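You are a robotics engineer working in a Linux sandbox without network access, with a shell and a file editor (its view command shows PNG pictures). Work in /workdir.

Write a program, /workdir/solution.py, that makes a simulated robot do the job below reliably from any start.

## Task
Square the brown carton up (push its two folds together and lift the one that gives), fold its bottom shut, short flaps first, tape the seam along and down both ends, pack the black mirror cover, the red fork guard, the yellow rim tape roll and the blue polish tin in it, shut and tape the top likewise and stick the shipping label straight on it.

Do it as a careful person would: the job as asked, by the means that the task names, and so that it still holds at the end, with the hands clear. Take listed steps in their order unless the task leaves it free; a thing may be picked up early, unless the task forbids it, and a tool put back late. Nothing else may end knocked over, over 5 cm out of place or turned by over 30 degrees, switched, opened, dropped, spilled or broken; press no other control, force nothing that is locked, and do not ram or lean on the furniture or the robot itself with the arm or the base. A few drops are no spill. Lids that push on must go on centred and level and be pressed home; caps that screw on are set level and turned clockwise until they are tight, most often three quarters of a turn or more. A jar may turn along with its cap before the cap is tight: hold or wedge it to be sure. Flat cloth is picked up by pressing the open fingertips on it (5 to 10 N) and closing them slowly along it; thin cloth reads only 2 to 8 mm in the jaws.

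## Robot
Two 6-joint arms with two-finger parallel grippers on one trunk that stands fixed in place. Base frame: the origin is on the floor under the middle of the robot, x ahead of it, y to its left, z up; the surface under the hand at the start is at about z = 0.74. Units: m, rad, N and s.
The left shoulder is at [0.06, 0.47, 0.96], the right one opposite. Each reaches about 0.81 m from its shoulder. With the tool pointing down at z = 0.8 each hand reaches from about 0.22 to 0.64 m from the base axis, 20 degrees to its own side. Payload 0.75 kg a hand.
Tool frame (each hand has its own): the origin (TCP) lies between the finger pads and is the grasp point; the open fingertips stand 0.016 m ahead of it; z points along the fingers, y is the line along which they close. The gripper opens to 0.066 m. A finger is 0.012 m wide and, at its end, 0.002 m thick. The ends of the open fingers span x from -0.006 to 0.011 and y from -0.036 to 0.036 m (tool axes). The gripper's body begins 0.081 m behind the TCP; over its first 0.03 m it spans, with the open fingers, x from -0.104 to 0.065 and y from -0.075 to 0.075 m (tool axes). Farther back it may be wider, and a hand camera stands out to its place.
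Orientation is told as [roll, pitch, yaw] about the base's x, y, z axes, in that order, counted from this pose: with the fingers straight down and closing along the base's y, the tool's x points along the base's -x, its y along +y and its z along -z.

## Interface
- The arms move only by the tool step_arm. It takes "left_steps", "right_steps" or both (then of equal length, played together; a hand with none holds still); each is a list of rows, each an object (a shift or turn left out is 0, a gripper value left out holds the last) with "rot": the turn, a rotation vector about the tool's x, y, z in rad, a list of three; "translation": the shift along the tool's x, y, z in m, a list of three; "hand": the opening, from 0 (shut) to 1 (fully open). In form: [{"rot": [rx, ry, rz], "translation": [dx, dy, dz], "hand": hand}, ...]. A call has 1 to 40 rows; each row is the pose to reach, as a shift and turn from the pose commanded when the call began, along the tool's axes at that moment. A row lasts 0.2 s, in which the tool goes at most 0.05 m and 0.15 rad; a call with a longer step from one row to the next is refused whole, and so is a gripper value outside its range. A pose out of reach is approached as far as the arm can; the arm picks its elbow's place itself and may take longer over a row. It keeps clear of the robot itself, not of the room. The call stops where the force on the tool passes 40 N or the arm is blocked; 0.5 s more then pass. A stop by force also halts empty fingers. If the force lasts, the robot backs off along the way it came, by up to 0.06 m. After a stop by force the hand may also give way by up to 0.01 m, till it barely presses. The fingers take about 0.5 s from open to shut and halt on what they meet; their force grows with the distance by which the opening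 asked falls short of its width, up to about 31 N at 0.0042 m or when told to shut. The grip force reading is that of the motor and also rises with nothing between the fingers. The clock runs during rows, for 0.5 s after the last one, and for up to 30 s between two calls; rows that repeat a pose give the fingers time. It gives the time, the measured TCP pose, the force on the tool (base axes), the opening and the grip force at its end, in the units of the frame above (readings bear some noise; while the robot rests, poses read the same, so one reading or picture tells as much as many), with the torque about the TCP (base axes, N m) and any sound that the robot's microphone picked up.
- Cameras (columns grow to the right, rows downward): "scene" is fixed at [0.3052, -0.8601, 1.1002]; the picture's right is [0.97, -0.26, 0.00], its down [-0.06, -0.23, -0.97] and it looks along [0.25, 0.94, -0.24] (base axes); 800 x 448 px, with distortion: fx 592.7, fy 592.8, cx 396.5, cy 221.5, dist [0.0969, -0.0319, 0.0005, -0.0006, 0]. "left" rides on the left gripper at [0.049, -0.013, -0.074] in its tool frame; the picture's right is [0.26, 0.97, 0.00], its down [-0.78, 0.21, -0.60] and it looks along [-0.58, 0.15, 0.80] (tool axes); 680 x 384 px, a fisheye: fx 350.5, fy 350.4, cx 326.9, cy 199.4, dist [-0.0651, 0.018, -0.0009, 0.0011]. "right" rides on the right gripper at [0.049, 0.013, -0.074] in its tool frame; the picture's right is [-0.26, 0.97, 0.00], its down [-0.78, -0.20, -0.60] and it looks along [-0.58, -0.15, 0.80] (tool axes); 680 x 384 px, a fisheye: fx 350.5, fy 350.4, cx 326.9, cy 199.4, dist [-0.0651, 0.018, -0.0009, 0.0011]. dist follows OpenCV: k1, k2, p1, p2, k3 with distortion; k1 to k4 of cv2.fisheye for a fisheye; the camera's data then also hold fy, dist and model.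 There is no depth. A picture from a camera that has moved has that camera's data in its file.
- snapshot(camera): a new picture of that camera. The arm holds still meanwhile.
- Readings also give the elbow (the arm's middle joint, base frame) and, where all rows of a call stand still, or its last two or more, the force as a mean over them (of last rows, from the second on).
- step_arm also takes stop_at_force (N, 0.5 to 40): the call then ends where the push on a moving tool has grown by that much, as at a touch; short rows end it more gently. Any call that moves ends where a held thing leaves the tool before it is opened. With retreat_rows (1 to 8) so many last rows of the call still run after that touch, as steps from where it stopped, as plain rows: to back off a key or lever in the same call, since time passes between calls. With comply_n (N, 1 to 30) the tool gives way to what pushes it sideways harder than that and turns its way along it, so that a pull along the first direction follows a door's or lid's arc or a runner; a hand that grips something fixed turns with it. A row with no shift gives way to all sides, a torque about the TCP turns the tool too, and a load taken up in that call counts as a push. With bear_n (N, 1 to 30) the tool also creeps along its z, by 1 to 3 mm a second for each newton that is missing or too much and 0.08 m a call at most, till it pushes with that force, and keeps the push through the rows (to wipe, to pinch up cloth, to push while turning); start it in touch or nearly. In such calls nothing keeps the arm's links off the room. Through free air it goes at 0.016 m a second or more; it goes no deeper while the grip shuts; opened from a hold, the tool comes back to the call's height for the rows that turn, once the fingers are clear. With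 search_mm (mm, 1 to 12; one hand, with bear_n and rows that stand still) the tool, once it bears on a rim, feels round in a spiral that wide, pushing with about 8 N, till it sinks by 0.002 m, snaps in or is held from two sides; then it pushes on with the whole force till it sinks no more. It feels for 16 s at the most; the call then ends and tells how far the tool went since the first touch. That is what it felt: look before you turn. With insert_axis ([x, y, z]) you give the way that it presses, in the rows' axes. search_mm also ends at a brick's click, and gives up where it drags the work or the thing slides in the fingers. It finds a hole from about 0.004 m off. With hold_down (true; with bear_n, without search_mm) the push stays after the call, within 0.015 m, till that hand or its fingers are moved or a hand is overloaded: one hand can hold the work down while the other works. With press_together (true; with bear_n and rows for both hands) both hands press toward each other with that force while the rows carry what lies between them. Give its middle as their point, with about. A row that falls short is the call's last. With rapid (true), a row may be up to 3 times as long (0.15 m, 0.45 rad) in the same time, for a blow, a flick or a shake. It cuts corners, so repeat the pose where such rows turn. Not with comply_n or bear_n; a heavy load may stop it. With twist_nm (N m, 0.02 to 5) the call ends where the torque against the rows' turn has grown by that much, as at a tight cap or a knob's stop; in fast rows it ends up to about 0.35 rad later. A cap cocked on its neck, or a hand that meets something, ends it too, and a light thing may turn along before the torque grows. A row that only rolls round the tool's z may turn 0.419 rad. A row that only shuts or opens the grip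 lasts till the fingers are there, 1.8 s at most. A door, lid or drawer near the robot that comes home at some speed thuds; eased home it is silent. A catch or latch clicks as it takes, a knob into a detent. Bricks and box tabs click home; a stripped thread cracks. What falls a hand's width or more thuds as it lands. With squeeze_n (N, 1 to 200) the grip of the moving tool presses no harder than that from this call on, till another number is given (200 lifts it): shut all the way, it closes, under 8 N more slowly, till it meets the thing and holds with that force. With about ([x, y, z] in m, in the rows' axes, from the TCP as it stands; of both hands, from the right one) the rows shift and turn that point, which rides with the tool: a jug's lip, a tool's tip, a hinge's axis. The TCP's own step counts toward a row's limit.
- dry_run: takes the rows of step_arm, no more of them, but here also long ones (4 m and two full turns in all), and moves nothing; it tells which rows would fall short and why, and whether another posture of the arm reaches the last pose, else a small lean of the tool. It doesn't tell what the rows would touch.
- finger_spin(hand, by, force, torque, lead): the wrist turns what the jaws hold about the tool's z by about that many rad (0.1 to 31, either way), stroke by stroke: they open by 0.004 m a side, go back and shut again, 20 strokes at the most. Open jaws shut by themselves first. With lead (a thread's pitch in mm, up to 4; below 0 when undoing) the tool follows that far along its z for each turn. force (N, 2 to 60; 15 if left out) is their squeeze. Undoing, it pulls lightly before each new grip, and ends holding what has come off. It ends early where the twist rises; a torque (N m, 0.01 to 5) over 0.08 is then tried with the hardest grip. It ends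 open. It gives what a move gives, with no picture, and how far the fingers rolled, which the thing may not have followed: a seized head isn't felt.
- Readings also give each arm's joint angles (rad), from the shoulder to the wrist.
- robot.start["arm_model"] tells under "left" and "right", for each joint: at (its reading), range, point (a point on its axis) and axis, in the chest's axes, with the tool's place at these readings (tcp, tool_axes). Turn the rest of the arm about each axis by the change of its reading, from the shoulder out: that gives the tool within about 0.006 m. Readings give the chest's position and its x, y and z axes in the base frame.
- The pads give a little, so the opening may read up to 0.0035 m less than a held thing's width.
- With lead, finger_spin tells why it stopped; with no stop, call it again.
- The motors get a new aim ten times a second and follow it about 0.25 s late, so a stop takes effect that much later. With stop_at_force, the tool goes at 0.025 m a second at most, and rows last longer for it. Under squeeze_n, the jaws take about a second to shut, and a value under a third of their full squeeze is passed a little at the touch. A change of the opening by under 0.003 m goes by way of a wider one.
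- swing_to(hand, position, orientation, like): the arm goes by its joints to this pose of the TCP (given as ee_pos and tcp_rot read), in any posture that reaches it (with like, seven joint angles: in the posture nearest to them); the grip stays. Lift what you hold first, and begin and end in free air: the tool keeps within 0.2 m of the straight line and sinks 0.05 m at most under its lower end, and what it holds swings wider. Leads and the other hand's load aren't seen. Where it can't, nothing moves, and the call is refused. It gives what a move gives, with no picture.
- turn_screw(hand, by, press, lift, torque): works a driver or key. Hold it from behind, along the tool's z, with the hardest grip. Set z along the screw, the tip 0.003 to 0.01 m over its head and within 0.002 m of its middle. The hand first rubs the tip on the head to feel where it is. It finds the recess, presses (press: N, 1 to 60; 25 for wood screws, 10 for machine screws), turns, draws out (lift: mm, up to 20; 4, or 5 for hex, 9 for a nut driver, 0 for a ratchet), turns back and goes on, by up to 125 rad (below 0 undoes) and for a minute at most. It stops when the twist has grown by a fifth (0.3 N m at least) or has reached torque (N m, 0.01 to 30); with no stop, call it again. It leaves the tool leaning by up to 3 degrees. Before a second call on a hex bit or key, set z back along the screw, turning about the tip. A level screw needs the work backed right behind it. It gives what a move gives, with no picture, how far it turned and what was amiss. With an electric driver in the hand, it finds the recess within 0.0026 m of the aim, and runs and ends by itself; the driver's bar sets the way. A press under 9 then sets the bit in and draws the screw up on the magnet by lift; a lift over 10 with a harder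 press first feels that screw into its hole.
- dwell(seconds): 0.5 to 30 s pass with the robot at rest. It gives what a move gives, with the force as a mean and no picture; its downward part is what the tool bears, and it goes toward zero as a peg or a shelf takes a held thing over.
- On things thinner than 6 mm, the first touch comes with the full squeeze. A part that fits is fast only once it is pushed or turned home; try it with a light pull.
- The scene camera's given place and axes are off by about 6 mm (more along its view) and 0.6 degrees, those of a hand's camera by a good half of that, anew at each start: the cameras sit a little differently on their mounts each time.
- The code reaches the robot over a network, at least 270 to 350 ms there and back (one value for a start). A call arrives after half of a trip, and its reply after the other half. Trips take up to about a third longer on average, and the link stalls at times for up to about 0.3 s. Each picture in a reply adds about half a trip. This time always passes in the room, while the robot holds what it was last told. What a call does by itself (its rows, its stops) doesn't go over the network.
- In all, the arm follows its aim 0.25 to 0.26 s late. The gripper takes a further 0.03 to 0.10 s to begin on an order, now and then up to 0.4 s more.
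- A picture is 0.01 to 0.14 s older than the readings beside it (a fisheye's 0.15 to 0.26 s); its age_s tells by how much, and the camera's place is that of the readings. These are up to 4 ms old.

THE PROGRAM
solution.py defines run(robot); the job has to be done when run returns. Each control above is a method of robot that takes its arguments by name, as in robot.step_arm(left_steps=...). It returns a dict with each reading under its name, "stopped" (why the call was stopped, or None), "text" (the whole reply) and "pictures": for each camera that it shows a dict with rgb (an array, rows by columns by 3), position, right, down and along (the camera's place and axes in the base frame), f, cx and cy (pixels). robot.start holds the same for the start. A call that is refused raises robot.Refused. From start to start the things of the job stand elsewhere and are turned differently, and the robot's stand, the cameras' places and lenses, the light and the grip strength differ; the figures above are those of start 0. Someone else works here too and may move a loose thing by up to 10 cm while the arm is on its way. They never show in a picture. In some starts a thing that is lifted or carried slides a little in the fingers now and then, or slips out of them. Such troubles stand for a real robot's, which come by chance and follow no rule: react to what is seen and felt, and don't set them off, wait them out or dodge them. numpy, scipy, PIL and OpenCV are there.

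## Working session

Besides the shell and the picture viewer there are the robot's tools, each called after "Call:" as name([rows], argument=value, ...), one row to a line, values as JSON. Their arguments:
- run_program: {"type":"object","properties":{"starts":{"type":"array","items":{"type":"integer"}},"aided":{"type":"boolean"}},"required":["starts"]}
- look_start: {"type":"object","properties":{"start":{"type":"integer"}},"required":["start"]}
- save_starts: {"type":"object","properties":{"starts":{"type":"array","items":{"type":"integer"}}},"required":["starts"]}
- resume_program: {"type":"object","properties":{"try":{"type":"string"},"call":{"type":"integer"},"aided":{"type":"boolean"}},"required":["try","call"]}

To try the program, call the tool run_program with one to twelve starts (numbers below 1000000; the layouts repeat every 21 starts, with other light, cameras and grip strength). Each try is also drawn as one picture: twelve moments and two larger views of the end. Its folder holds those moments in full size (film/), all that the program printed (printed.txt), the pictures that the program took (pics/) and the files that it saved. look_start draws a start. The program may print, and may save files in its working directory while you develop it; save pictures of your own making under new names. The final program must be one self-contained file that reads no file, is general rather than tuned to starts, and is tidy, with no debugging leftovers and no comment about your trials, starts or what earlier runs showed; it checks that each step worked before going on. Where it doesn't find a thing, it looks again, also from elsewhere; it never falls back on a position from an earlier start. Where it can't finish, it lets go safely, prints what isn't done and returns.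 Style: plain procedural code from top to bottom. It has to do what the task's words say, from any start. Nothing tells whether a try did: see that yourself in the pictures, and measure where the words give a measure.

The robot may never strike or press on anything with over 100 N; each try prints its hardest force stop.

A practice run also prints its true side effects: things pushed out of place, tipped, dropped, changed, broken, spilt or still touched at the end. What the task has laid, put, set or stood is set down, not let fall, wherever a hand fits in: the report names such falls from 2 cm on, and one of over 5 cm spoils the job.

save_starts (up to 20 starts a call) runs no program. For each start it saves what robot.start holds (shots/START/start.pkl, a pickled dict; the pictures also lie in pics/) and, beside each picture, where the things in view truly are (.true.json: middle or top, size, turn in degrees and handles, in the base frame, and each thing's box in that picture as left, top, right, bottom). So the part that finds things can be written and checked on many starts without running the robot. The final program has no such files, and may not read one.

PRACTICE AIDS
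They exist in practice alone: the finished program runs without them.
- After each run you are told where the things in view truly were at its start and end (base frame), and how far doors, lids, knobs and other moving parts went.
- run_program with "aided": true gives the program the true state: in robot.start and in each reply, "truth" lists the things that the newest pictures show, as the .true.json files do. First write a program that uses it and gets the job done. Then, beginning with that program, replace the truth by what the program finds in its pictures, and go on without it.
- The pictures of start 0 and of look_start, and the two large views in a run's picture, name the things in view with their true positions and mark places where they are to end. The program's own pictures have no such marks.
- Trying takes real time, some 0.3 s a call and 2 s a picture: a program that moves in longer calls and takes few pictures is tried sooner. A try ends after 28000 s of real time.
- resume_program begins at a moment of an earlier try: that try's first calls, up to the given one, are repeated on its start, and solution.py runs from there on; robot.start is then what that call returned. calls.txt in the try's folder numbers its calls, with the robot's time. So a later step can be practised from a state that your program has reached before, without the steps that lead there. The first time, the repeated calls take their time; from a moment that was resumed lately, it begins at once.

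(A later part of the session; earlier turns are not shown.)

Call:
run_program(starts=[113,117,118,119,120,121,122,123,124,125,134,126], aided=true)

```text
start 113: the program ran to its end; ended at 476 s after 219 calls; force stops 0; side effects: none; picture: runs/078_start113/film.png
truly, at the start (base frame, m): brown carton middle [0.49, 0.053, 0.742], turned -123.0 degrees; black mirror cover middle [0.343, 0.343, 0.755], turned -13.0 degrees; brown carton inside top [0.453, 0.078, 0.818], turned -123.0 degrees; red fork guard middle [0.377, 0.476, 0.753], turned -70.0 degrees; yellow rim tape roll middle [0.591, 0.287, 0.75], turned -38.0 degrees; blue polish tin middle [0.481, 0.355, 0.754], turned 43.0 degrees; shipping label middle [0.673, -0.221, 0.815], turned -116.0 degrees; brown carton back bottom flap middle [0.334, -0.024, 0.751], turned to 0.0 degrees (shut 90.0, open 0.0); brown carton right bottom flap middle [0.321, -0.051, 0.744], turned to -0.0 degrees (shut 90.0, open 0.0); brown carton back wall middle [0.408, -0.072, 0.751], turned to 178.0 degrees (shut 90.0, open 0.0); brown carton right wall middle [0.392, -0.098, 0.744], turned to 2.0 degrees (shut 90.0, open 0.0); brown carton back top flap middle [0.483, -0.121, 0.751], turned to 0.0 degrees (shut 90.0, open 0.0); brown carton right top flap middle [0.463, -0.144, 0.744], turned to -0.0 degrees (shut 90.0, open 0.0); brown carton front bottom flap middle [0.416, 0.102, 0.742], turned to 0.0 degrees (shut 90.0, open 0.0); brown carton left bottom flap middle [0.435, 0.125, 0.748], turned to 0.0 degrees (shut 90.0, open 0.0); brown carton left wall middle [0.507, 0.079, 0.748], turned to 2.0 degrees (shut 90.0, open 0.0)
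truly, at the end (base frame, m): brown carton middle [0.41, 0.073, 0.866], turned 149.0 degrees; black mirror cover middle [0.343, 0.343, 0.755], turned -13.0 degrees; red fork guard middle [0.377, 0.476, 0.753], turned -70.0 degrees; yellow rim tape roll middle [0.591, 0.287, 0.75], turned -38.0 degrees; blue polish tin middle [0.481, 0.355, 0.754], turned 43.0 degrees; shipping label middle [0.673, -0.221, 0.815], turned -116.0 degrees; red tape gun middle [0.359, -0.234, 0.767], turned 2.0 degrees; red tail lens middle [0.283, -0.665, 0.752], turned -90.0 degrees; red tail lamp middle [0.441, -0.654, 0.76], turned -90.0 degrees; brown carton back wall middle [0.327, -0.057, 0.866], turned to 91.7 degrees (shut 90.0, open 0.0); brown carton back bottom flap middle [0.343, -0.031, 0.94], turned to 53.2 degrees (shut 90.0, open 0.0); brown carton right wall middle [0.277, 0.063, 0.866], turned to 88.3 degrees (shut 90.0, open 0.0); brown carton right bottom flap middle [0.309, 0.043, 0.914], turned to 88.4 degrees (shut 90.0, open 0.0); brown carton front bottom flap middle [0.395, 0.046, 0.94], turned to 53.1 degrees (shut 90.0, open 0.0); red lamp lead middle [0.375, -0.708, 0.761]; brown carton left bottom flap middle [0.428, -0.027, 0.913], turned to 90.7 degrees (shut 90.0, open 0.0)
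truly, parts that move: brown carton back bottom flap turns from 90 (shut) to 0 (open) degrees: 0 at the start, -68.7 to 90.3 on the way, 53.2 at the end; brown carton right bottom flap turns from 90 (shut) to 0 (open) degrees: -0 at the start, -0 to 141.1 on the way, 88.4 at the end; brown carton back wall turns from 90 (shut) to 0 (open) degrees: 178 at the start, 45.1 to 178 on the way, 91.7 at the end; brown carton right wall turns from 90 (shut) to 0 (open) degrees: 2 at the start, 2 to 134.9 on the way, 88.3 at the end; brown carton back top flap turns from 90 (shut) to 0 (open) degrees: 0 at the start, -0.6 to 1 on the way, 0.2 at the end; brown carton right top flap turns from 90 (shut) to 0 (open) degrees: -0 at the start, -0 to -0 on the way, 0 at the end; brown carton front bottom flap turns from 90 (shut) to 0 (open) degrees: 0 at the start, -69.2 to 90.3 on the way, 53.1 at the end; brown carton left bottom flap turns from 90 (shut) to 0 (open) degrees: 0 at the start, 0 to 149.8 on the way, 90.7 at the end
Stopped: the tape gun was not found. Not done: taping the bottom, packing, folding the top, taping the top, labelling.

start 117: the program ran to its end; ended at 1123 s after 473 calls; force stops 0; side effects: none; picture: runs/078_start117/film.png
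truly, at the start (base frame, m): brown carton middle [0.431, 0.087, 0.742], turned -92.0 degrees; black mirror cover middle [0.305, 0.249, 0.755], turned -178.0 degrees; brown carton inside top [0.387, 0.089, 0.818], turned -92.0 degrees; red fork guard middle [0.467, 0.389, 0.753], turned 66.0 degrees; yellow rim tape roll middle [0.312, 0.422, 0.75], turned 31.0 degrees; blue polish tin middle [0.316, 0.319, 0.754], turned -177.0 degrees; shipping label middle [0.657, -0.249, 0.815], turned -58.0 degrees; brown carton back bottom flap middle [0.337, -0.059, 0.751], turned to 0.0 degrees (shut 90.0, open 0.0); brown carton front bottom flap middle [0.343, 0.091, 0.742], turned to 0.0 degrees (shut 90.0, open 0.0); brown carton left bottom flap middle [0.348, 0.121, 0.748], turned to 0.0 degrees (shut 90.0, open 0.0); brown carton right bottom flap middle [0.34, -0.089, 0.744], turned to -0.0 degrees (shut 90.0, open 0.0); brown carton back wall middle [0.426, -0.062, 0.751], turned to 178.0 degrees (shut 90.0, open 0.0); brown carton left wall middle [0.432, 0.118, 0.748], turned to 2.0 degrees (shut 90.0, open 0.0); brown carton right wall middle [0.425, -0.093, 0.744], turned to 2.0 degrees (shut 90.0, open 0.0); brown carton back top flap middle [0.515, -0.066, 0.751], turned to 0.0 degrees (shut 90.0, open 0.0); brown carton front top flap middle [0.52, 0.084, 0.742], turned to 0.0 degrees (shut 90.0, open 0.0)
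truly, at the end (base frame, m): brown carton middle [0.399, 0.041, 0.792], turned -23.0 degrees; shipping label middle [0.35, -0.064, 0.845], turned -112.0 degrees; red tape gun middle [0.404, -0.317, 0.769], turned 11.0 degrees; red tail lens middle [0.283, -0.665, 0.752], turned -90.0 degrees; red tail lamp middle [0.441, -0.654, 0.76], turned -90.0 degrees; brown carton back wall middle [0.341, -0.102, 0.792], turned to 91.1 degrees (shut 90.0, open 0.0); red lamp lead middle [0.374, -0.708, 0.761]; brown carton back top flap middle [0.356, -0.066, 0.843], turned to 90.3 degrees (shut 90.0, open 0.0); lead board middle [0.467, -0.692, 0.749], turned -90.0 degrees; brown carton right top flap middle [0.433, -0.058, 0.839], turned to 90.2 degrees (shut 90.0, open 0.0); orange indicator lens middle [0.283, -0.765, 0.754], turned -90.0 degrees
truly, parts that move: brown carton back bottom flap turns from 90 (shut) to 0 (open) degrees: 0 at the start, -68.6 to 90.3 on the way, 90 at the end; brown carton front bottom flap turns from 90 (shut) to 0 (open) degrees: 0 at the start, -68.1 to 90.3 on the way, 90 at the end; brown carton left bottom flap turns from 90 (shut) to 0 (open) degrees: 0 at the start, 0 to 149 on the way, 89.7 at the end; brown carton right bottom flap turns from 90 (shut) to 0 (open) degrees: -0 at the start, -0 to 138.2 on the way, 89.7 at the end; brown carton back wall turns from 90 (shut) to 0 (open) degrees: 178 at the start, 45 to 178 on the way, 91.1 at the end; brown carton left wall turns from 90 (shut) to 0 (open) degrees: 2 at the start, 2 to 135 on the way, 88.9 at the end; brown carton right wall turns from 90 (shut) to 0 (open) degrees: 2 at the start, 2 to 135 on the way, 88.9 at the end; brown carton back top flap turns from 90 (shut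) to 0 (open) degrees: 0 at the start, -68.5 to 90.3 on the way, 90.3 at the end

start 118: the program ran to its end; ended at 987 s after 401 calls; force stops 0; side effects: none; picture: runs/078_start118/film.png
truly, at the start (base frame, m): brown carton middle [0.361, 0.133, 0.742], turned -85.0 degrees; black mirror cover middle [0.515, 0.543, 0.755], turned 175.0 degrees; brown carton inside top [0.316, 0.129, 0.818], turned -85.0 degrees; red fork guard middle [0.318, 0.329, 0.753], turned -37.0 degrees; yellow rim tape roll middle [0.523, 0.417, 0.75], turned 155.0 degrees; blue polish tin middle [0.314, 0.492, 0.754], turned -142.0 degrees; shipping label middle [0.593, -0.215, 0.815], turned -70.0 degrees; brown carton back bottom flap middle [0.284, -0.024, 0.751], turned to 0.0 degrees (shut 90.0, open 0.0); brown carton right bottom flap middle [0.291, -0.053, 0.744], turned to -0.0 degrees (shut 90.0, open 0.0); brown carton back wall middle [0.373, -0.016, 0.751], turned to 178.0 degrees (shut 90.0, open 0.0); brown carton right wall middle [0.375, -0.047, 0.744], turned to 2.0 degrees (shut 90.0, open 0.0); brown carton front bottom flap middle [0.272, 0.126, 0.742], turned to 0.0 degrees (shut 90.0, open 0.0); brown carton left bottom flap middle [0.274, 0.156, 0.748], turned to 0.0 degrees (shut 90.0, open 0.0); brown carton back top flap middle [0.462, -0.009, 0.751], turned to 0.0 degrees (shut 90.0, open 0.0); brown carton left wall middle [0.358, 0.163, 0.748], turned to 2.0 degrees (shut 90.0, open 0.0); brown carton right top flap middle [0.46, -0.039, 0.744], turned to -0.0 degrees (shut 90.0, open 0.0)
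truly, at the end (base frame, m): brown carton middle [0.385, 0.035, 0.792], turned -22.0 degrees; black mirror cover middle [0.493, 0.637, 0.755], turned 161.0 degrees; shipping label middle [0.341, -0.068, 0.845], turned -113.0 degrees; red tape gun middle [0.345, -0.298, 0.769], turned 11.0 degrees; red tail lamp middle [0.391, -0.604, 0.76], turned -90.0 degrees; red tail lens middle [0.233, -0.615, 0.752], turned -90.0 degrees; red lamp lead middle [0.324, -0.658, 0.761]; lead board middle [0.417, -0.642, 0.749], turned -90.0 degrees; green lamp lead middle [0.454, -0.658, 0.761]; green indicator lamp middle [0.521, -0.604, 0.76], turned -90.0 degrees; brown carton back wall middle [0.331, -0.11, 0.792], turned to 91.4 degrees (shut 90.0, open 0.0); brown carton back top flap middle [0.346, -0.074, 0.843], turned to 90.3 degrees (shut 90.0, open 0.0); red plug middle [0.391, -0.709, 0.764], turned -90.0 degrees; orange indicator lens middle [0.233, -0.715, 0.754], turned -90.0 degrees; brown carton right top flap middle [0.422, -0.064, 0.839], turned to 90.1 degrees (shut 90.0, open 0.0)
truly, parts that move: brown carton back bottom flap turns from 90 (shut) to 0 (open) degrees: 0 at the start, -67.9 to 90.3 on the way, 90 at the end; brown carton right bottom flap turns from 90 (shut) to 0 (open) degrees: -0 at the start, -0 to 140.6 on the way, 89.7 at the end; brown carton back wall turns from 90 (shut) to 0 (open) degrees: 178 at the start, 45.6 to 178 on the way, 91.4 at the end; brown carton right wall turns from 90 (shut) to 0 (open) degrees: 2 at the start, 2 to 134.4 on the way, 88.6 at the end; brown carton front bottom flap turns from 90 (shut) to 0 (open) degrees: 0 at the start, -68.2 to 90.3 on the way, 90 at the end; brown carton left bottom flap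 turns from 90 (shut) to 0 (open) degrees: 0 at the start, 0 to 148.7 on the way, 89.7 at the end; brown carton back top flap turns from 90 (shut) to 0 (open) degrees: 0 at the start, -68.1 to 90.3 on the way, 90.3 at the end; brown carton left wall turns from 90 (shut) to 0 (open) degrees: 2 at the start, 2 to 134.4 on the way, 88.6 at the end

start 119: the program ran to its end; ended at 1036 s after 422 calls; force stops 0; side effects: none; picture: runs/078_start119/film.png
truly, at the start (base frame, m): brown carton middle [0.359, 0.102, 0.742], turned -61.0 degrees; black mirror cover middle [0.424, 0.332, 0.755], turned 56.0 degrees; brown carton inside top [0.32, 0.08, 0.818], turned -61.0 degrees; red fork guard middle [0.427, 0.484, 0.753], turned 35.0 degrees; yellow rim tape roll middle [0.587, 0.147, 0.75], turned -64.0 degrees; blue polish tin middle [0.56, 0.502, 0.754], turned 130.0 degrees; shipping label middle [0.655, -0.243, 0.815], turned -124.0 degrees; brown carton back bottom flap middle [0.354, -0.072, 0.751], turned to 0.0 degrees (shut 90.0, open 0.0); brown carton back wall middle [0.432, -0.029, 0.751], turned to 178.0 degrees (shut 90.0, open 0.0); brown carton right bottom flap middle [0.372, -0.097, 0.744], turned to -0.0 degrees (shut 90.0, open 0.0); brown carton front bottom flap middle [0.281, 0.058, 0.742], turned to 0.0 degrees (shut 90.0, open 0.0); brown carton left bottom flap middle [0.27, 0.087, 0.748], turned to 0.0 degrees (shut 90.0, open 0.0); brown carton left wall middle [0.344, 0.128, 0.748], turned to 2.0 degrees (shut 90.0, open 0.0); brown carton back top flap middle [0.509, 0.014, 0.751], turned to 0.0 degrees (shut 90.0, open 0.0); brown carton front top flap middle [0.436, 0.145, 0.742], turned to 0.0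 degrees (shut 90.0, open 0.0); brown carton left top flap middle [0.418, 0.169, 0.748], turned to 0.0 degrees (shut 90.0, open 0.0)
truly, at the end (base frame, m): brown carton middle [0.391, 0.042, 0.792], turned -23.0 degrees; shipping label middle [0.347, -0.063, 0.845], turned -113.0 degrees; red tape gun middle [0.427, -0.349, 0.769], turned -1.0 degrees; red tail lens middle [0.283, -0.665, 0.752], turned -90.0 degrees; red lamp lead middle [0.375, -0.708, 0.761]; brown carton back wall middle [0.335, -0.101, 0.792], turned to 91.3 degrees (shut 90.0, open 0.0); brown carton back top flap middle [0.35, -0.066, 0.843], turned to 90.3 degrees (shut 90.0, open 0.0); lead board middle [0.467, -0.692, 0.749], turned -90.0 degrees; brown carton right top flap middle [0.426, -0.057, 0.839], turned to 90.1 degrees (shut 90.0, open 0.0); orange indicator lens middle [0.283, -0.765, 0.754], turned -90.0 degrees
truly, parts that move: brown carton back bottom flap turns from 90 (shut) to 0 (open) degrees: 0 at the start, -66.8 to 90.3 on the way, 90 at the end; brown carton back wall turns from 90 (shut) to 0 (open) degrees: 178 at the start, 45.8 to 178 on the way, 91.3 at the end; brown carton right bottom flap turns from 90 (shut) to 0 (open) degrees: -0 at the start, -0 to 141 on the way, 89.7 at the end; brown carton front bottom flap turns from 90 (shut) to 0 (open) degrees: 0 at the start, -68 to 90.3 on the way, 90 at the end; brown carton left bottom flap turns from 90 (shut) to 0 (open) degrees: 0 at the start, 0 to 147.2 on the way, 89.7 at the end; brown carton left wall turns from 90 (shut) to 0 (open) degrees: 2 at the start, 2 to 134.2 on the way, 88.7 at the end; brown carton back top flap turns from 90 (shut) to 0 (open) degrees: 0 at the start, -67.8 to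 90.3 on the way, 90.3 at the end; brown carton front top flap turns from 90 (shut) to 0 (open) degrees: 0 at the start, -68.4 to 90.3 on the way, 90.3 at the end

start 120: the program ran to its end; ended at 999 s after 418 calls; force stops 0; side effects: none; picture: runs/078_start120/film.png
truly, at the start (base frame, m): brown carton middle [0.314, 0.118, 0.742], turned -87.0 degrees; black mirror cover middle [0.27, 0.301, 0.755], turned -19.0 degrees; brown carton inside top [0.269, 0.116, 0.818], turned -87.0 degrees; red fork guard middle [0.35, 0.462, 0.753], turned 74.0 degrees; yellow rim tape roll middle [0.454, 0.338, 0.75], turned -158.0 degrees; blue polish tin middle [0.539, 0.148, 0.754], turned 147.0 degrees; shipping label middle [0.551, -0.213, 0.815], turned -97.0 degrees; brown carton back wall middle [0.323, -0.031, 0.751], turned to 178.0 degrees (shut 90.0, open 0.0); brown carton back bottom flap middle [0.234, -0.037, 0.751], turned to 0.0 degrees (shut 90.0, open 0.0); brown carton back top flap middle [0.411, -0.026, 0.751], turned to 0.0 degrees (shut 90.0, open 0.0); brown carton front bottom flap middle [0.225, 0.113, 0.742], turned to 0.0 degrees (shut 90.0, open 0.0); brown carton left wall middle [0.312, 0.148, 0.748], turned to 2.0 degrees (shut 90.0, open 0.0); brown carton left bottom flap middle [0.227, 0.143, 0.748], turned to 0.0 degrees (shut 90.0, open 0.0); brown carton front top flap middle [0.403, 0.124, 0.742], turned to 0.0 degrees (shut 90.0, open 0.0); brown carton left top flap middle [0.397, 0.154, 0.748], turned to 0.0 degrees (shut 90.0, open 0.0); red tape gun middle [0.353, -0.341, 0.769], turned 13.0 degrees
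truly, at the end (base frame, m): brown carton middle [0.383, 0.046, 0.792], turned -22.0 degrees; shipping label middle [0.34, -0.056, 0.845], turned -113.0 degrees; red tape gun middle [0.357, -0.345, 0.769], turned 13.0 degrees; red tail lamp middle [0.391, -0.654, 0.76], turned -90.0 degrees; red tail lens middle [0.233, -0.665, 0.752], turned -90.0 degrees; red lamp lead middle [0.324, -0.708, 0.761]; brown carton back wall middle [0.33, -0.099, 0.792], turned to 91.7 degrees (shut 90.0, open 0.0); brown carton back top flap middle [0.344, -0.063, 0.843], turned to 90.3 degrees (shut 90.0, open 0.0); lead board middle [0.417, -0.692, 0.749], turned -90.0 degrees; green indicator lamp middle [0.521, -0.654, 0.76], turned -90.0 degrees; brown carton right top flap middle [0.42, -0.053, 0.839], turned to 90.0 degrees (shut 90.0, open 0.0); label feeder middle [0.578, -0.215, 0.777], turned -98.0 degrees; red plug middle [0.391, -0.759, 0.764], turned -90.0 degrees; orange indicator lens middle [0.233, -0.765, 0.754], turned -90.0 degrees
truly, parts that move: brown carton back wall turns from 90 (shut) to 0 (open) degrees: 178 at the start, 45 to 178 on the way, 91.7 at the end; brown carton back bottom flap turns from 90 (shut) to 0 (open) degrees: 0 at the start, -68.4 to 90.3 on the way, 90 at the end; brown carton back top flap turns from 90 (shut) to 0 (open) degrees: 0 at the start, -68.4 to 90.3 on the way, 90.3 at the end; brown carton front bottom flap turns from 90 (shut) to 0 (open) degrees: 0 at the start, -68.8 to 90.3 on the way, 90 at the end; brown carton left wall turns from 90 (shut) to 0 (open) degrees: 2 at the start, 2 to 135 on the way, 88.3 at the end; brown carton left bottom flap turns from 90 (shut) to 0 (open) degrees: 0 at the start, 0 to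 146.7 on the way, 89.7 at the end; brown carton front top flap turns from 90 (shut) to 0 (open) degrees: 0 at the start, -68.5 to 90.3 on the way, 90.3 at the end; brown carton left top flap turns from 90 (shut) to 0 (open) degrees: 0 at the start, 0 to 141.5 on the way, 90 at the end

start 121: the program ran to its end; ended at 1461 s after 604 calls; force stops 6, the hardest at 56 N; side effects: none; picture: runs/078_start121/film.png
truly, at the start (base frame, m): brown carton middle [0.353, 0.094, 0.742], turned -95.0 degrees; black mirror cover middle [0.299, 0.36, 0.755], turned -97.0 degrees; brown carton inside top [0.308, 0.098, 0.818], turned -95.0 degrees; red fork guard middle [0.464, 0.446, 0.753], turned -76.0 degrees; yellow rim tape roll middle [0.558, 0.063, 0.75], turned -164.0 degrees; blue polish tin middle [0.559, 0.338, 0.754], turned -55.0 degrees; shipping label middle [0.598, -0.277, 0.815], turned -96.0 degrees; red tail lamp middle [0.441, -0.654, 0.76], turned -90.0 degrees; red lamp lead middle [0.374, -0.708, 0.761]; red tail lens middle [0.283, -0.665, 0.752], turned -90.0 degrees; lead board middle [0.467, -0.692, 0.749], turned -90.0 degrees; red plug middle [0.441, -0.759, 0.764], turned -90.0 degrees; green lamp lead middle [0.504, -0.708, 0.761]; orange indicator lens middle [0.283, -0.765, 0.754], turned -90.0 degrees; green indicator lamp middle [0.571, -0.654, 0.76], turned -90.0 degrees; green plug middle [0.571, -0.759, 0.764], turned -90.0 degrees
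truly, at the end (base frame, m): brown carton middle [0.427, 0.019, 0.792], turned -21.0 degrees; shipping label middle [0.369, -0.068, 0.845], turned -108.0 degrees; red tape gun middle [0.404, -0.237, 0.769], turned 12.0 degrees; red tail lens middle [0.283, -0.665, 0.752], turned -90.0 degrees; red tail lamp middle [0.441, -0.654, 0.76], turned -90.0 degrees; brown carton back wall middle [0.377, -0.126, 0.792], turned to 91.6 degrees (shut 90.0, open 0.0); brown carton back top flap middle [0.39, -0.09, 0.843], turned to 90.3 degrees (shut 90.0, open 0.0); red lamp lead middle [0.374, -0.708, 0.761]; lead board middle [0.467, -0.692, 0.749], turned -90.0 degrees; brown carton right top flap middle [0.466, -0.078, 0.839], turned to 90.2 degrees (shut 90.0, open 0.0); orange indicator lens middle [0.283, -0.765, 0.754], turned -90.0 degrees; brown carton left top flap middle [0.338, -0.028, 0.839], turned to 90.0 degrees (shut 90.0, open 0.0)
truly, parts that move: brown carton left bottom flap turns from 90 (shut) to 0 (open) degrees: 0 at the start, 0 to 149 on the way, 89.7 at the end; brown carton left wall turns from 90 (shut) to 0 (open) degrees: 2 at the start, 2 to 134 on the way, 88.4 at the end; brown carton left top flap turns from 90 (shut) to 0 (open) degrees: 0 at the start, 0 to 139.4 on the way, 90 at the end; brown carton front bottom flap turns from 90 (shut) to 0 (open) degrees: 0 at the start, -69.5 to 90.3 on the way, 90 at the end; brown carton right top flap turns from 90 (shut) to 0 (open) degrees: -0 at the start, -0 to 149.2 on the way, 90.2 at the end; brown carton back wall turns from 90 (shut) to 0 (open) degrees: 178 at the start, 46 to 178 on the way, 91.6 at the end; brown carton front top flap turns from 90 (shut) to 0 (open) degrees: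 0 at the start, -69.6 to 90.3 on the way, 90.3 at the end; brown carton back top flap turns from 90 (shut) to 0 (open) degrees: 0 at the start, -68.3 to 90.3 on the way, 90.3 at the end

start 122: the program ran to its end; ended at 1022 s after 425 calls; force stops 0; side effects: none; picture: runs/078_start122/film.png
truly, at the start (base frame, m): brown carton middle [0.382, 0.117, 0.742], turned -75.0 degrees; black mirror cover middle [0.26, 0.344, 0.755], turned 123.0 degrees; brown carton inside top [0.339, 0.105, 0.818], turned -75.0 degrees; red fork guard middle [0.588, 0.49, 0.753], turned 174.0 degrees; yellow rim tape roll middle [0.381, 0.337, 0.75], turned -26.0 degrees; blue polish tin middle [0.569, 0.293, 0.754], turned -117.0 degrees; shipping label middle [0.537, -0.187, 0.815], turned -92.0 degrees; brown carton back bottom flap middle [0.337, -0.051, 0.751], turned to 0.0 degrees (shut 90.0, open 0.0); brown carton back wall middle [0.422, -0.027, 0.751], turned to 178.0 degrees (shut 90.0, open 0.0); brown carton right bottom flap middle [0.349, -0.079, 0.744], turned to -0.0 degrees (shut 90.0, open 0.0); brown carton right wall middle [0.431, -0.057, 0.744], turned to 2.0 degrees (shut 90.0, open 0.0); brown carton front bottom flap middle [0.297, 0.093, 0.742], turned to 0.0 degrees (shut 90.0, open 0.0); brown carton left bottom flap middle [0.293, 0.123, 0.748], turned to 0.0 degrees (shut 90.0, open 0.0); brown carton left wall middle [0.374, 0.146, 0.748], turned to 2.0 degrees (shut 90.0, open 0.0); brown carton back top flap middle [0.508, -0.004, 0.751], turned to 0.0 degrees (shut 90.0, open 0.0); brown carton right top flap middle [0.512, -0.034, 0.744], turned to -0.0 degrees (shut 90.0, open 0.0)
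truly, at the end (base frame, m): brown carton middle [0.388, 0.035, 0.792], turned -25.0 degrees; black mirror cover middle [0.259, 0.342, 0.755], turned 123.0 degrees; shipping label middle [0.342, -0.064, 0.845], turned -115.0 degrees; red tape gun middle [0.398, -0.316, 0.769], turned 3.0 degrees; red tail lamp middle [0.391, -0.604, 0.76], turned -90.0 degrees; red tail lens middle [0.233, -0.615, 0.752], turned -90.0 degrees; red lamp lead middle [0.324, -0.658, 0.761]; lead board middle [0.417, -0.642, 0.749], turned -90.0 degrees; green lamp lead middle [0.454, -0.658, 0.761]; brown carton back wall middle [0.327, -0.105, 0.792], turned to 91.6 degrees (shut 90.0, open 0.0); green indicator lamp middle [0.521, -0.604, 0.76], turned -90.0 degrees; brown carton back top flap middle [0.343, -0.071, 0.843], turned to 90.3 degrees (shut 90.0, open 0.0); red plug middle [0.391, -0.709, 0.764], turned -90.0 degrees; orange indicator lens middle [0.233, -0.715, 0.754], turned -90.0 degrees; brown carton right top flap middle [0.419, -0.065, 0.839], turned to 90.0 degrees (shut 90.0, open 0.0); label feeder middle [0.564, -0.187, 0.777], turned -92.0 degrees
truly, parts that move: brown carton back bottom flap turns from 90 (shut) to 0 (open) degrees: 0 at the start, -67.9 to 90.3 on the way, 90 at the end; brown carton back wall turns from 90 (shut) to 0 (open) degrees: 178 at the start, 45.9 to 178 on the way, 91.6 at the end; brown carton right bottom flap turns from 90 (shut) to 0 (open) degrees: -0 at the start, -0 to 139.9 on the way, 89.7 at the end; brown carton right wall turns from 90 (shut) to 0 (open) degrees: 2 at the start, 2 to 134.1 on the way, 88.4 at the end; brown carton front bottom flap turns from 90 (shut) to 0 (open) degrees: 0 at the start, -69.2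 to 90.3 on the way, 90 at the end; brown carton left bottom flap turns from 90 (shut) to 0 (open) degrees: 0 at the start, 0 to 148.9 on the way, 89.7 at the end; brown carton left wall turns from 90 (shut) to 0 (open) degrees: 2 at the start, 2 to 134.1 on the way, 88.4 at the end; brown carton back top flap turns from 90 (shut) to 0 (open) degrees: 0 at the start, -68.5 to 90.3 on the way, 90.3 at the end

start 123: the program ran to its end; ended at 1020 s after 425 calls; force stops 0; side effects: none; picture: runs/078_start123/film.png
truly, at the start (base frame, m): brown carton middle [0.399, 0.101, 0.742], turned -116.0 degrees; black mirror cover middle [0.441, 0.306, 0.755], turned -25.0 degrees; brown carton inside top [0.359, 0.12, 0.818], turned -116.0 degrees; red fork guard middle [0.445, 0.477, 0.753], turned 87.0 degrees; yellow rim tape roll middle [0.654, 0.16, 0.75], turned -158.0 degrees; blue polish tin middle [0.608, 0.375, 0.754], turned 42.0 degrees; shipping label middle [0.677, -0.231, 0.815], turned -101.0 degrees; brown carton back bottom flap middle [0.254, 0.005, 0.751], turned to 0.0 degrees (shut 90.0, open 0.0); brown carton back wall middle [0.334, -0.034, 0.751], turned to 178.0 degrees (shut 90.0, open 0.0); brown carton right bottom flap middle [0.244, -0.024, 0.744], turned to -0.0 degrees (shut 90.0, open 0.0); brown carton right wall middle [0.32, -0.062, 0.744], turned to 2.0 degrees (shut 90.0, open 0.0); brown carton back top flap middle [0.414, -0.073, 0.751], turned to 0.0 degrees (shut 90.0, open 0.0); brown carton right top flap middle [0.397, -0.099, 0.744], turned to -0.0 degrees (shut 90.0, open 0.0); brown carton left bottom flap middle [0.336, 0.165, 0.748], turned to 0.0 degrees (shut 90.0, open 0.0); brown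 carton front bottom flap middle [0.319, 0.139, 0.742], turned to 0.0 degrees (shut 90.0, open 0.0); brown carton left wall middle [0.412, 0.128, 0.748], turned to 2.0 degrees (shut 90.0, open 0.0)
truly, at the end (base frame, m): brown carton middle [0.394, 0.044, 0.792], turned -23.0 degrees; shipping label middle [0.352, -0.058, 0.845], turned -113.0 degrees; red tape gun middle [0.424, -0.299, 0.769], turned 0.0 degrees; red tail lens middle [0.283, -0.665, 0.752], turned -90.0 degrees; red lamp lead middle [0.374, -0.708, 0.761]; brown carton back wall middle [0.339, -0.099, 0.792], turned to 91.6 degrees (shut 90.0, open 0.0); brown carton back top flap middle [0.353, -0.064, 0.843], turned to 90.2 degrees (shut 90.0, open 0.0); lead board middle [0.467, -0.692, 0.749], turned -90.0 degrees; brown carton right top flap middle [0.429, -0.055, 0.839], turned to 90.4 degrees (shut 90.0, open 0.0); orange indicator lens middle [0.283, -0.765, 0.754], turned -90.0 degrees
truly, parts that move: brown carton back bottom flap turns from 90 (shut) to 0 (open) degrees: 0 at the start, -68.5 to 90.3 on the way, 90 at the end; brown carton back wall turns from 90 (shut) to 0 (open) degrees: 178 at the start, 46.3 to 178 on the way, 91.6 at the end; brown carton right bottom flap turns from 90 (shut) to 0 (open) degrees: -0 at the start, -0 to 141.1 on the way, 89.7 at the end; brown carton right wall turns from 90 (shut) to 0 (open) degrees: 2 at the start, 2 to 133.7 on the way, 88.4 at the end; brown carton back top flap turns from 90 (shut) to 0 (open) degrees: 0 at the start, -68.6 to 90.3 on the way, 90.2 at the end; brown carton right top flap turns from 90 (shut) to 0 (open) degrees: -0 at the start, -0 to 149.2 on the way, 90.4 at the end; brown carton left bottom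 flap turns from 90 (shut) to 0 (open) degrees: 0 at the start, 0 to 147.6 on the way, 89.7 at the end; brown carton front bottom flap turns from 90 (shut) to 0 (open) degrees: 0 at the start, -68.6 to 90.3 on the way, 90 at the end

start 124: the program ran to its end; ended at 1027 s after 427 calls; force stops 0; side effects: none; picture: runs/078_start124/film.png
truly, at the start (base frame, m): brown carton middle [0.451, 0.124, 0.742], turned -84.0 degrees; black mirror cover middle [0.316, 0.342, 0.755], turned 67.0 degrees; brown carton inside top [0.407, 0.119, 0.818], turned -84.0 degrees; red fork guard middle [0.595, 0.296, 0.753], turned -69.0 degrees; yellow rim tape roll middle [0.542, 0.499, 0.75], turned 106.0 degrees; blue polish tin middle [0.452, 0.396, 0.754], turned -129.0 degrees; shipping label middle [0.672, -0.184, 0.815], turned -108.0 degrees; brown carton back bottom flap middle [0.378, -0.034, 0.751], turned to 0.0 degrees (shut 90.0, open 0.0); brown carton front bottom flap middle [0.363, 0.115, 0.742], turned to 0.0 degrees (shut 90.0, open 0.0); brown carton right bottom flap middle [0.386, -0.064, 0.744], turned to -0.0 degrees (shut 90.0, open 0.0); brown carton left bottom flap middle [0.363, 0.145, 0.748], turned to 0.0 degrees (shut 90.0, open 0.0); brown carton back wall middle [0.467, -0.025, 0.751], turned to 178.0 degrees (shut 90.0, open 0.0); brown carton left wall middle [0.448, 0.154, 0.748], turned to 2.0 degrees (shut 90.0, open 0.0); brown carton back top flap middle [0.555, -0.016, 0.751], turned to 0.0 degrees (shut 90.0, open 0.0); red tape gun middle [0.426, -0.22, 0.769], turned 10.0 degrees; brown carton right top flap middle [0.554, -0.046, 0.744], turned to -0.0 degrees (shut 90.0, open 0.0)
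truly, at the end (base frame, m): brown carton middle [0.393, 0.048, 0.792], turned -23.0 degrees; shipping label middle [0.349, -0.055, 0.845], turned -113.0 degrees; red tail lens middle [0.283, -0.615, 0.752], turned -90.0 degrees; red tail lamp middle [0.441, -0.604, 0.76], turned -90.0 degrees; red lamp lead middle [0.374, -0.658, 0.761]; red tape gun middle [0.428, -0.222, 0.769], turned 10.0 degrees; lead board middle [0.467, -0.642, 0.749], turned -90.0 degrees; orange indicator lens middle [0.283, -0.715, 0.754], turned -90.0 degrees; brown carton back wall middle [0.336, -0.095, 0.792], turned to 91.3 degrees (shut 90.0, open 0.0); brown carton back top flap middle [0.351, -0.06, 0.843], turned to 90.3 degrees (shut 90.0, open 0.0); green lamp lead middle [0.504, -0.658, 0.761]; green indicator lamp middle [0.571, -0.604, 0.76], turned -90.0 degrees; brown carton right top flap middle [0.428, -0.051, 0.839], turned to 90.0 degrees (shut 90.0, open 0.0)
truly, parts that move: brown carton back bottom flap turns from 90 (shut) to 0 (open) degrees: 0 at the start, -68.2 to 90.3 on the way, 90 at the end; brown carton front bottom flap turns from 90 (shut) to 0 (open) degrees: 0 at the start, -69 to 90.3 on the way, 90 at the end; brown carton right bottom flap turns from 90 (shut) to 0 (open) degrees: -0 at the start, -0 to 140 on the way, 89.7 at the end; brown carton left bottom flap turns from 90 (shut) to 0 (open) degrees: 0 at the start, 0 to 146.7 on the way, 89.7 at the end; brown carton back wall turns from 90 (shut) to 0 (open) degrees: 178 at the start, 45 to 178 on the way, 91.3 at the end; brown carton left wall turns from 90 (shut) to 0 (open) degrees: 2 at the start, 2 to 135 on the way, 88.7 at the end; brown carton back top flap turns from 90 (shut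) to 0 (open) degrees: 0 at the start, -68.1 to 90.3 on the way, 90.3 at the end; brown carton right top flap turns from 90 (shut) to 0 (open) degrees: -0 at the start, -0 to 146.9 on the way, 90 at the end

start 125: the program ran to its end; ended at 1094 s after 439 calls; force stops 0; side effects: none; picture: runs/078_start125/film.png
truly, at the start (base frame, m): brown carton middle [0.412, 0.068, 0.742], turned -74.0 degrees; black mirror cover middle [0.336, 0.321, 0.755], turned -146.0 degrees; brown carton inside top [0.369, 0.056, 0.818], turned -74.0 degrees; red fork guard middle [0.284, 0.429, 0.753], turned 18.0 degrees; yellow rim tape roll middle [0.48, 0.33, 0.75], turned -144.0 degrees; blue polish tin middle [0.471, 0.444, 0.754], turned -120.0 degrees; shipping label middle [0.556, -0.264, 0.815], turned -75.0 degrees; brown carton left top flap middle [0.485, 0.12, 0.748], turned to 0.0 degrees (shut 90.0, open 0.0); brown carton front bottom flap middle [0.326, 0.043, 0.742], turned to 0.0 degrees (shut 90.0, open 0.0); brown carton back bottom flap middle [0.367, -0.101, 0.751], turned to 0.0 degrees (shut 90.0, open 0.0); brown carton left bottom flap middle [0.322, 0.074, 0.748], turned to 0.0 degrees (shut 90.0, open 0.0); brown carton left wall middle [0.404, 0.097, 0.748], turned to 2.0 degrees (shut 90.0, open 0.0); brown carton right bottom flap middle [0.379, -0.129, 0.744], turned to -0.0 degrees (shut 90.0, open 0.0); carton leaflet middle [0.695, 0.184, 0.873], turned -72.0 degrees; brown carton front top flap middle [0.497, 0.092, 0.742], turned to 0.0 degrees (shut 90.0, open 0.0); brown carton back wall middle [0.453, -0.076, 0.751], turned to 178.0 degrees (shut 90.0, open 0.0)
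truly, at the end (base frame, m): brown carton middle [0.378, 0.054, 0.792], turned -24.0 degrees; shipping label middle [0.333, -0.042, 0.845], turned -116.0 degrees; red tape gun middle [0.366, -0.266, 0.769], turned -7.0 degrees; red tail lamp middle [0.391, -0.654, 0.76], turned -90.0 degrees; red tail lens middle [0.233, -0.665, 0.752], turned -90.0 degrees; red lamp lead middle [0.324, -0.708, 0.761]; brown carton back wall middle [0.32, -0.088, 0.792], turned to 91.6 degrees (shut 90.0, open 0.0); brown carton back top flap middle [0.335, -0.053, 0.843], turned to 90.3 degrees (shut 90.0, open 0.0); lead board middle [0.417, -0.692, 0.749], turned -90.0 degrees; label feeder middle [0.582, -0.257, 0.777], turned -76.0 degrees; green lamp lead middle [0.454, -0.708, 0.761]; brown carton right top flap middle [0.412, -0.045, 0.839], turned to 90.0 degrees (shut 90.0, open 0.0); red plug middle [0.391, -0.759, 0.764], turned -90.0 degrees
truly, parts that move: brown carton left top flap turns from 90 (shut) to 0 (open) degrees: 0 at the start, 0 to 141.7 on the way, 90 at the end; brown carton front bottom flap turns from 90 (shut) to 0 (open) degrees: 0 at the start, -69.4 to 90.3 on the way, 90 at the end; brown carton back bottom flap turns from 90 (shut) to 0 (open) degrees: 0 at the start, -68.6 to 90.3 on the way, 90 at the end; brown carton left bottom flap turns from 90 (shut) to 0 (open) degrees: 0 at the start, 0 to 147.8 on the way, 89.7 at the end; brown carton left wall turns from 90 (shut) to 0 (open) degrees: 2 at the start, 2 to 134.2 on the way, 88.4 at the end; brown carton right bottom flap turns from 90 (shut) to 0 (open) degrees: -0 at the start, -0 to 140.9 on the way, 89.7 at the end; brown carton front top flap turns from 90 (shut) to 0 (open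) degrees: 0 at the start, -69.1 to 90.3 on the way, 90.3 at the end; brown carton back wall turns from 90 (shut) to 0 (open) degrees: 178 at the start, 45.8 to 178 on the way, 91.6 at the end

start 134: the program ran to its end; ended at 1064 s after 444 calls; force stops 0; side effects: none; picture: runs/078_start134/film.png
truly, at the start (base frame, m): brown carton middle [0.49, 0.053, 0.742], turned -123.0 degrees; black mirror cover middle [0.343, 0.343, 0.755], turned -13.0 degrees; brown carton inside top [0.453, 0.078, 0.818], turned -123.0 degrees; red fork guard middle [0.377, 0.476, 0.753], turned -70.0 degrees; yellow rim tape roll middle [0.591, 0.287, 0.75], turned -38.0 degrees; blue polish tin middle [0.481, 0.355, 0.754], turned 43.0 degrees; shipping label middle [0.673, -0.221, 0.815], turned -116.0 degrees; brown carton back bottom flap middle [0.334, -0.024, 0.751], turned to 0.0 degrees (shut 90.0, open 0.0); brown carton back wall middle [0.408, -0.072, 0.751], turned to 178.0 degrees (shut 90.0, open 0.0); brown carton front bottom flap middle [0.416, 0.102, 0.742], turned to 0.0 degrees (shut 90.0, open 0.0); brown carton back top flap middle [0.483, -0.121, 0.751], turned to 0.0 degrees (shut 90.0, open 0.0); brown carton left bottom flap middle [0.435, 0.125, 0.748], turned to 0.0 degrees (shut 90.0, open 0.0); brown carton left wall middle [0.507, 0.079, 0.748], turned to 2.0 degrees (shut 90.0, open 0.0); brown carton front top flap middle [0.564, 0.005, 0.742], turned to 0.0 degrees (shut 90.0, open 0.0); brown carton left top flap middle [0.578, 0.032, 0.748], turned to 0.0 degrees (shut 90.0, open 0.0); carton leaflet middle [0.789, 0.17, 0.873], turned -93.0 degrees
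truly, at the end (base frame, m): brown carton middle [0.392, 0.064, 0.792], turned -24.0 degrees; shipping label middle [0.345, -0.034, 0.845], turned -115.0 degrees; red tape gun middle [0.438, -0.338, 0.769], turned -5.0 degrees; red tail lens middle [0.283, -0.665, 0.752], turned -90.0 degrees; red tail lamp middle [0.441, -0.654, 0.76], turned -90.0 degrees; red lamp lead middle [0.375, -0.708, 0.761]; brown carton back wall middle [0.333, -0.078, 0.792], turned to 91.6 degrees (shut 90.0, open 0.0); brown carton back top flap middle [0.349, -0.043, 0.843], turned to 90.3 degrees (shut 90.0, open 0.0); lead board middle [0.467, -0.692, 0.749], turned -90.0 degrees; orange indicator lens middle [0.283, -0.765, 0.754], turned -90.0 degrees; brown carton right top flap middle [0.425, -0.036, 0.839], turned to 90.4 degrees (shut 90.0, open 0.0); green lamp lead middle [0.504, -0.708, 0.761]; brown carton front top flap middle [0.376, 0.029, 0.843], turned to 90.3 degrees (shut 90.0, open 0.0); brown carton left top flap middle [0.3, 0.021, 0.839], turned to 90.0 degrees (shut 90.0, open 0.0)
truly, parts that move: brown carton back bottom flap turns from 90 (shut) to 0 (open) degrees: 0 at the start, -67.6 to 90.3 on the way, 90 at the end; brown carton back wall turns from 90 (shut) to 0 (open) degrees: 178 at the start, 45 to 178 on the way, 91.6 at the end; brown carton front bottom flap turns from 90 (shut) to 0 (open) degrees: 0 at the start, -69.6 to 90.3 on the way, 90 at the end; brown carton back top flap turns from 90 (shut) to 0 (open) degrees: 0 at the start, -68.3 to 90.3 on the way, 90.3 at the end; brown carton left bottom flap turns from 90 (shut) to 0 (open) degrees: 0 at the start, 0 to 147.5 on the way, 89.7 at the end; brown carton left wall turns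 from 90 (shut) to 0 (open) degrees: 2 at the start, 2 to 135 on the way, 88.4 at the end; brown carton front top flap turns from 90 (shut) to 0 (open) degrees: 0 at the start, -68.7 to 90.3 on the way, 90.3 at the end; brown carton left top flap turns from 90 (shut) to 0 (open) degrees: 0 at the start, 0 to 140.9 on the way, 90 at the end

start 126: the program ran to its end; ended at 1075 s after 445 calls; force stops 0; side effects: none; picture: runs/078_start126/film.png
truly, at the start (base frame, m): brown carton middle [0.426, 0.128, 0.742], turned -71.0 degrees; black mirror cover middle [0.632, 0.313, 0.755], turned -8.0 degrees; brown carton inside top [0.384, 0.114, 0.818], turned -71.0 degrees; red fork guard middle [0.435, 0.402, 0.753], turned 23.0 degrees; yellow rim tape roll middle [0.58, 0.471, 0.75], turned -164.0 degrees; blue polish tin middle [0.699, 0.405, 0.754], turned 161.0 degrees; shipping label middle [0.725, -0.276, 0.815], turned -78.0 degrees; brown carton back bottom flap middle [0.391, -0.042, 0.751], turned to 0.0 degrees (shut 90.0, open 0.0); brown carton front bottom flap middle [0.342, 0.099, 0.742], turned to 0.0 degrees (shut 90.0, open 0.0); brown carton right bottom flap middle [0.405, -0.07, 0.744], turned to -0.0 degrees (shut 90.0, open 0.0); brown carton left bottom flap middle [0.336, 0.129, 0.748], turned to 0.0 degrees (shut 90.0, open 0.0); brown carton back wall middle [0.475, -0.013, 0.751], turned to 178.0 degrees (shut 90.0, open 0.0); brown carton right wall middle [0.485, -0.042, 0.744], turned to 2.0 degrees (shut 90.0, open 0.0); brown carton left wall middle [0.416, 0.157, 0.748], turned to 2.0 degrees (shut 90.0, open 0.0); brown carton back top flap middle [0.559, 0.015, 0.751], turned to 0.0 degrees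 (shut 90.0, open 0.0); brown carton front top flap middle [0.51, 0.157, 0.742], turned to 0.0 degrees (shut 90.0, open 0.0)
truly, at the end (base frame, m): brown carton middle [0.401, 0.031, 0.792], turned -26.0 degrees; shipping label middle [0.351, -0.066, 0.845], turned -116.0 degrees; red tape gun middle [0.512, -0.352, 0.769], turned 0.0 degrees; red tail lens middle [0.383, -0.665, 0.752], turned -90.0 degrees; brown carton back wall middle [0.337, -0.108, 0.792], turned to 91.6 degrees (shut 90.0, open 0.0); brown carton back top flap middle [0.354, -0.074, 0.843], turned to 90.3 degrees (shut 90.0, open 0.0); brown carton right top flap middle [0.43, -0.07, 0.839], turned to 90.0 degrees (shut 90.0, open 0.0); red tail lamp middle [0.541, -0.654, 0.76], turned -90.0 degrees
truly, parts that move: brown carton back bottom flap turns from 90 (shut) to 0 (open) degrees: 0 at the start, -68.4 to 90.3 on the way, 90 at the end; brown carton front bottom flap turns from 90 (shut) to 0 (open) degrees: 0 at the start, -69 to 90.3 on the way, 90 at the end; brown carton right bottom flap turns from 90 (shut) to 0 (open) degrees: -0 at the start, -0 to 140.8 on the way, 89.7 at the end; brown carton left bottom flap turns from 90 (shut) to 0 (open) degrees: 0 at the start, 0 to 148 on the way, 89.7 at the end; brown carton back wall turns from 90 (shut) to 0 (open) degrees: 178 at the start, 45.1 to 178 on the way, 91.6 at the end; brown carton right wall turns from 90 (shut) to 0 (open) degrees: 2 at the start, 2 to 134.9 on the way, 88.4 at the end; brown carton left wall turns from 90 (shut) to 0 (open) degrees: 2 at the start, 2 to 134.9 on the way, 88.4 at the end; brown carton back top flap turns from 90 (shut) to 0 (open) degrees: 0 at the start, -68.9 to 90.3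 on the way, 90.3 at the end
```

```bash
cd /workdir; for s in 118 122; do echo == $s; awk '/> #.* pack$/,/< #.* pack =/' runs/078_start$s/log.txt | cut -c1-330; done
```

```text
== 118
> #223 t0 pack
  > #224 t528 pack_one mirror cover
    < #227 seek = patch([0.508 0.545] h176.3 91x47) | cover [0.515 0.543 0.755] y175.0 t0, tin [0.314 0.492 0.754] y-142.0 t0, guard [0.318 0.329 0.753] y-37.0 t0, gun [ 0.351 -0.297  0.769] y11.0 t0, label [ 0.593 -0.215  0.815] y-70.0 t0, roll [0.523 0.417 0.75 ] y155.0 t0
    < #230 still_there = True 
    < #237 lies_inside = True 
  < #237 pack_one = None 
  > #237 t0 pack_one fork guard
    < #240 seek = patch([0.319 0.328] h138.7 135x40) | cover [0.493 0.637 0.755] y161.0 t0, tin [0.314 0.492 0.754] y-142.0 t0, guard [0.318 0.329 0.753] y-37.0 t0, gun [ 0.351 -0.297  0.769] y11.0 t0, label [ 0.593 -0.215  0.815] y-70.0 t0, roll [0.523 0.417 0.75 ] y155.0 t0
    < #243 still_there = True 
  < #250 pack_one = None 
  > #250 t581 pack_one rim tape roll
    < #255 seek = patch([0.522 0.416] h12.2 59x59) | cover [0.493 0.637 0.755] y161.0 t0, tin [0.314 0.492 0.754] y-142.0 t0, guard [ 0.425 -0.045  0.76 ] y-111.0 t0, gun [ 0.351 -0.297  0.769] y11.0 t0, label [ 0.593 -0.215  0.815] y-70.0 t0, roll [0.523 0.417 0.75 ] y155.0 t0
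    < #258 still_there = True 
  < #265 pack_one = None 
  > #265 t614 pack_one polish tin
    < #268 seek = patch([0.314 0.491] h113.4 59x59) | cover [0.493 0.637 0.755] y161.0 t0, tin [0.314 0.492 0.754] y-142.0 t0, guard [ 0.425 -0.045  0.76 ] y-111.0 t0, gun [ 0.351 -0.297  0.769] y11.0 t0, label [ 0.593 -0.215  0.815] y-70.0 t0, roll [ 0.36  -0.048  0.755] y163.0 t4
    < #271 still_there = True 
  < #278 pack_one = None 
      < #283 agreement = 0.949 
    < #283 fit_shape = [  0.361  -0.02  157.321   2.224  -0.871   0.404 -35.036 -36.605] 
  < #283 find_standing = box([ 0.361 -0.02 ] a157.3 sk2.2 fl[ -1   0 -35 -37]) | BTF -36, BW 92, carton [0.389 0.052 0.792] y-23.0 t90, FTF -37, LBF 89, LTF 0, LW 87, RTF 0, RW 87
< #283 pack = box([ 0.361 -0.02 ] a157.3 sk2.2 fl[ -1   0 -35 -37]) 
== 122
> #239 t0 pack
  > #240 t555 pack_one mirror cover
    < #243 seek = patch([0.254 0.348] h123.6 94x55) | cover [0.26  0.344 0.755] y123.0 t0, tin [0.569 0.293 0.754] y-117.0 t0, guard [0.588 0.49  0.753] y174.0 t0, gun [ 0.399 -0.317  0.769] y3.0 t0, label [ 0.537 -0.187  0.815] y-92.0 t0, roll [0.381 0.337 0.75 ] y-26.0 t0
    < #246 still_there = True 
   !! #249 ["left hand out of reach, approached as far as the arm can: row 1 (row 1: the arm would meet the robot's body; short by 0.012 m and 0.017 rad)"]
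      ~ #249 False L e[0 0 0] F[ 2  0 -2]
    < #256 lies_inside = True 
  < #256 pack_one = None 
  > #256 t0 pack_one fork guard
    < #259 seek = patch([0.588 0.491] h174.8 132x40) | cover [0.259 0.342 0.755] y123.0 t0, tin [0.569 0.293 0.754] y-117.0 t0, feeder [ 0.563 -0.188  0.777] y-92.0 t0, guard [0.588 0.49  0.753] y174.0 t0, gun [ 0.399 -0.317  0.769] y3.0 t0, label [ 0.537 -0.187  0.815] y-92.0 t0, roll [0.381 0.337 0.75 ] y-26.0 t0
    < #262 still_there = True 
  < #269 pack_one = None 
  > #269 t614 pack_one rim tape roll
    < #274 seek = patch([0.383 0.337] h176.4 59x59) | cover [0.259 0.342 0.755] y123.0 t0, tin [0.569 0.293 0.754] y-117.0 t0, guard [ 0.424 -0.046  0.76 ] y67.0 t0, gun [ 0.399 -0.317  0.769] y3.0 t0, label [ 0.537 -0.187  0.815] y-92.0 t0, roll [0.381 0.337 0.75 ] y-26.0 t0
    < #277 still_there = True 
      ~ #284 True L e[-2  0 -9] F[-4  5 -3]
  < #284 pack_one = None 
  > #284 t646 pack_one polish tin
    < #289 seek = patch([0.572 0.294] h28.6 59x59) | cover [0.259 0.342 0.755] y123.0 t0, tin [0.569 0.293 0.754] y-117.0 t0, guard [ 0.424 -0.046  0.76 ] y67.0 t0, gun [ 0.399 -0.317  0.769] y3.0 t0, label [ 0.537 -0.187  0.815] y-92.0 t0, roll [ 0.357 -0.049  0.755] y-19.0 t4
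    < #292 still_there = True 
      ~ #295 True L e[ -3   1 -10] F[ 0  0 -4]
  < #299 pack_one = None 
      < #304 agreement = 0.936 
    < #304 fit_shape = [  0.361  -0.02  156.904   2.188  -0.386  -0.045 -34.379 -37.609] 
  < #304 find_standing = box([ 0.361 -0.02 ] a156.9 sk2.2 fl[  0   0 -34 -38]) | BTF -37, BW 92, carton [0.386 0.05  0.792] y-23.0 t90, FTF -37, LBF 89, LTF 0, LW 87, RTF 0, RW 87
< #304 pack = box([ 0.361 -0.02 ] a156.9 sk2.2 fl[  0   0 -34 -38]) 
```

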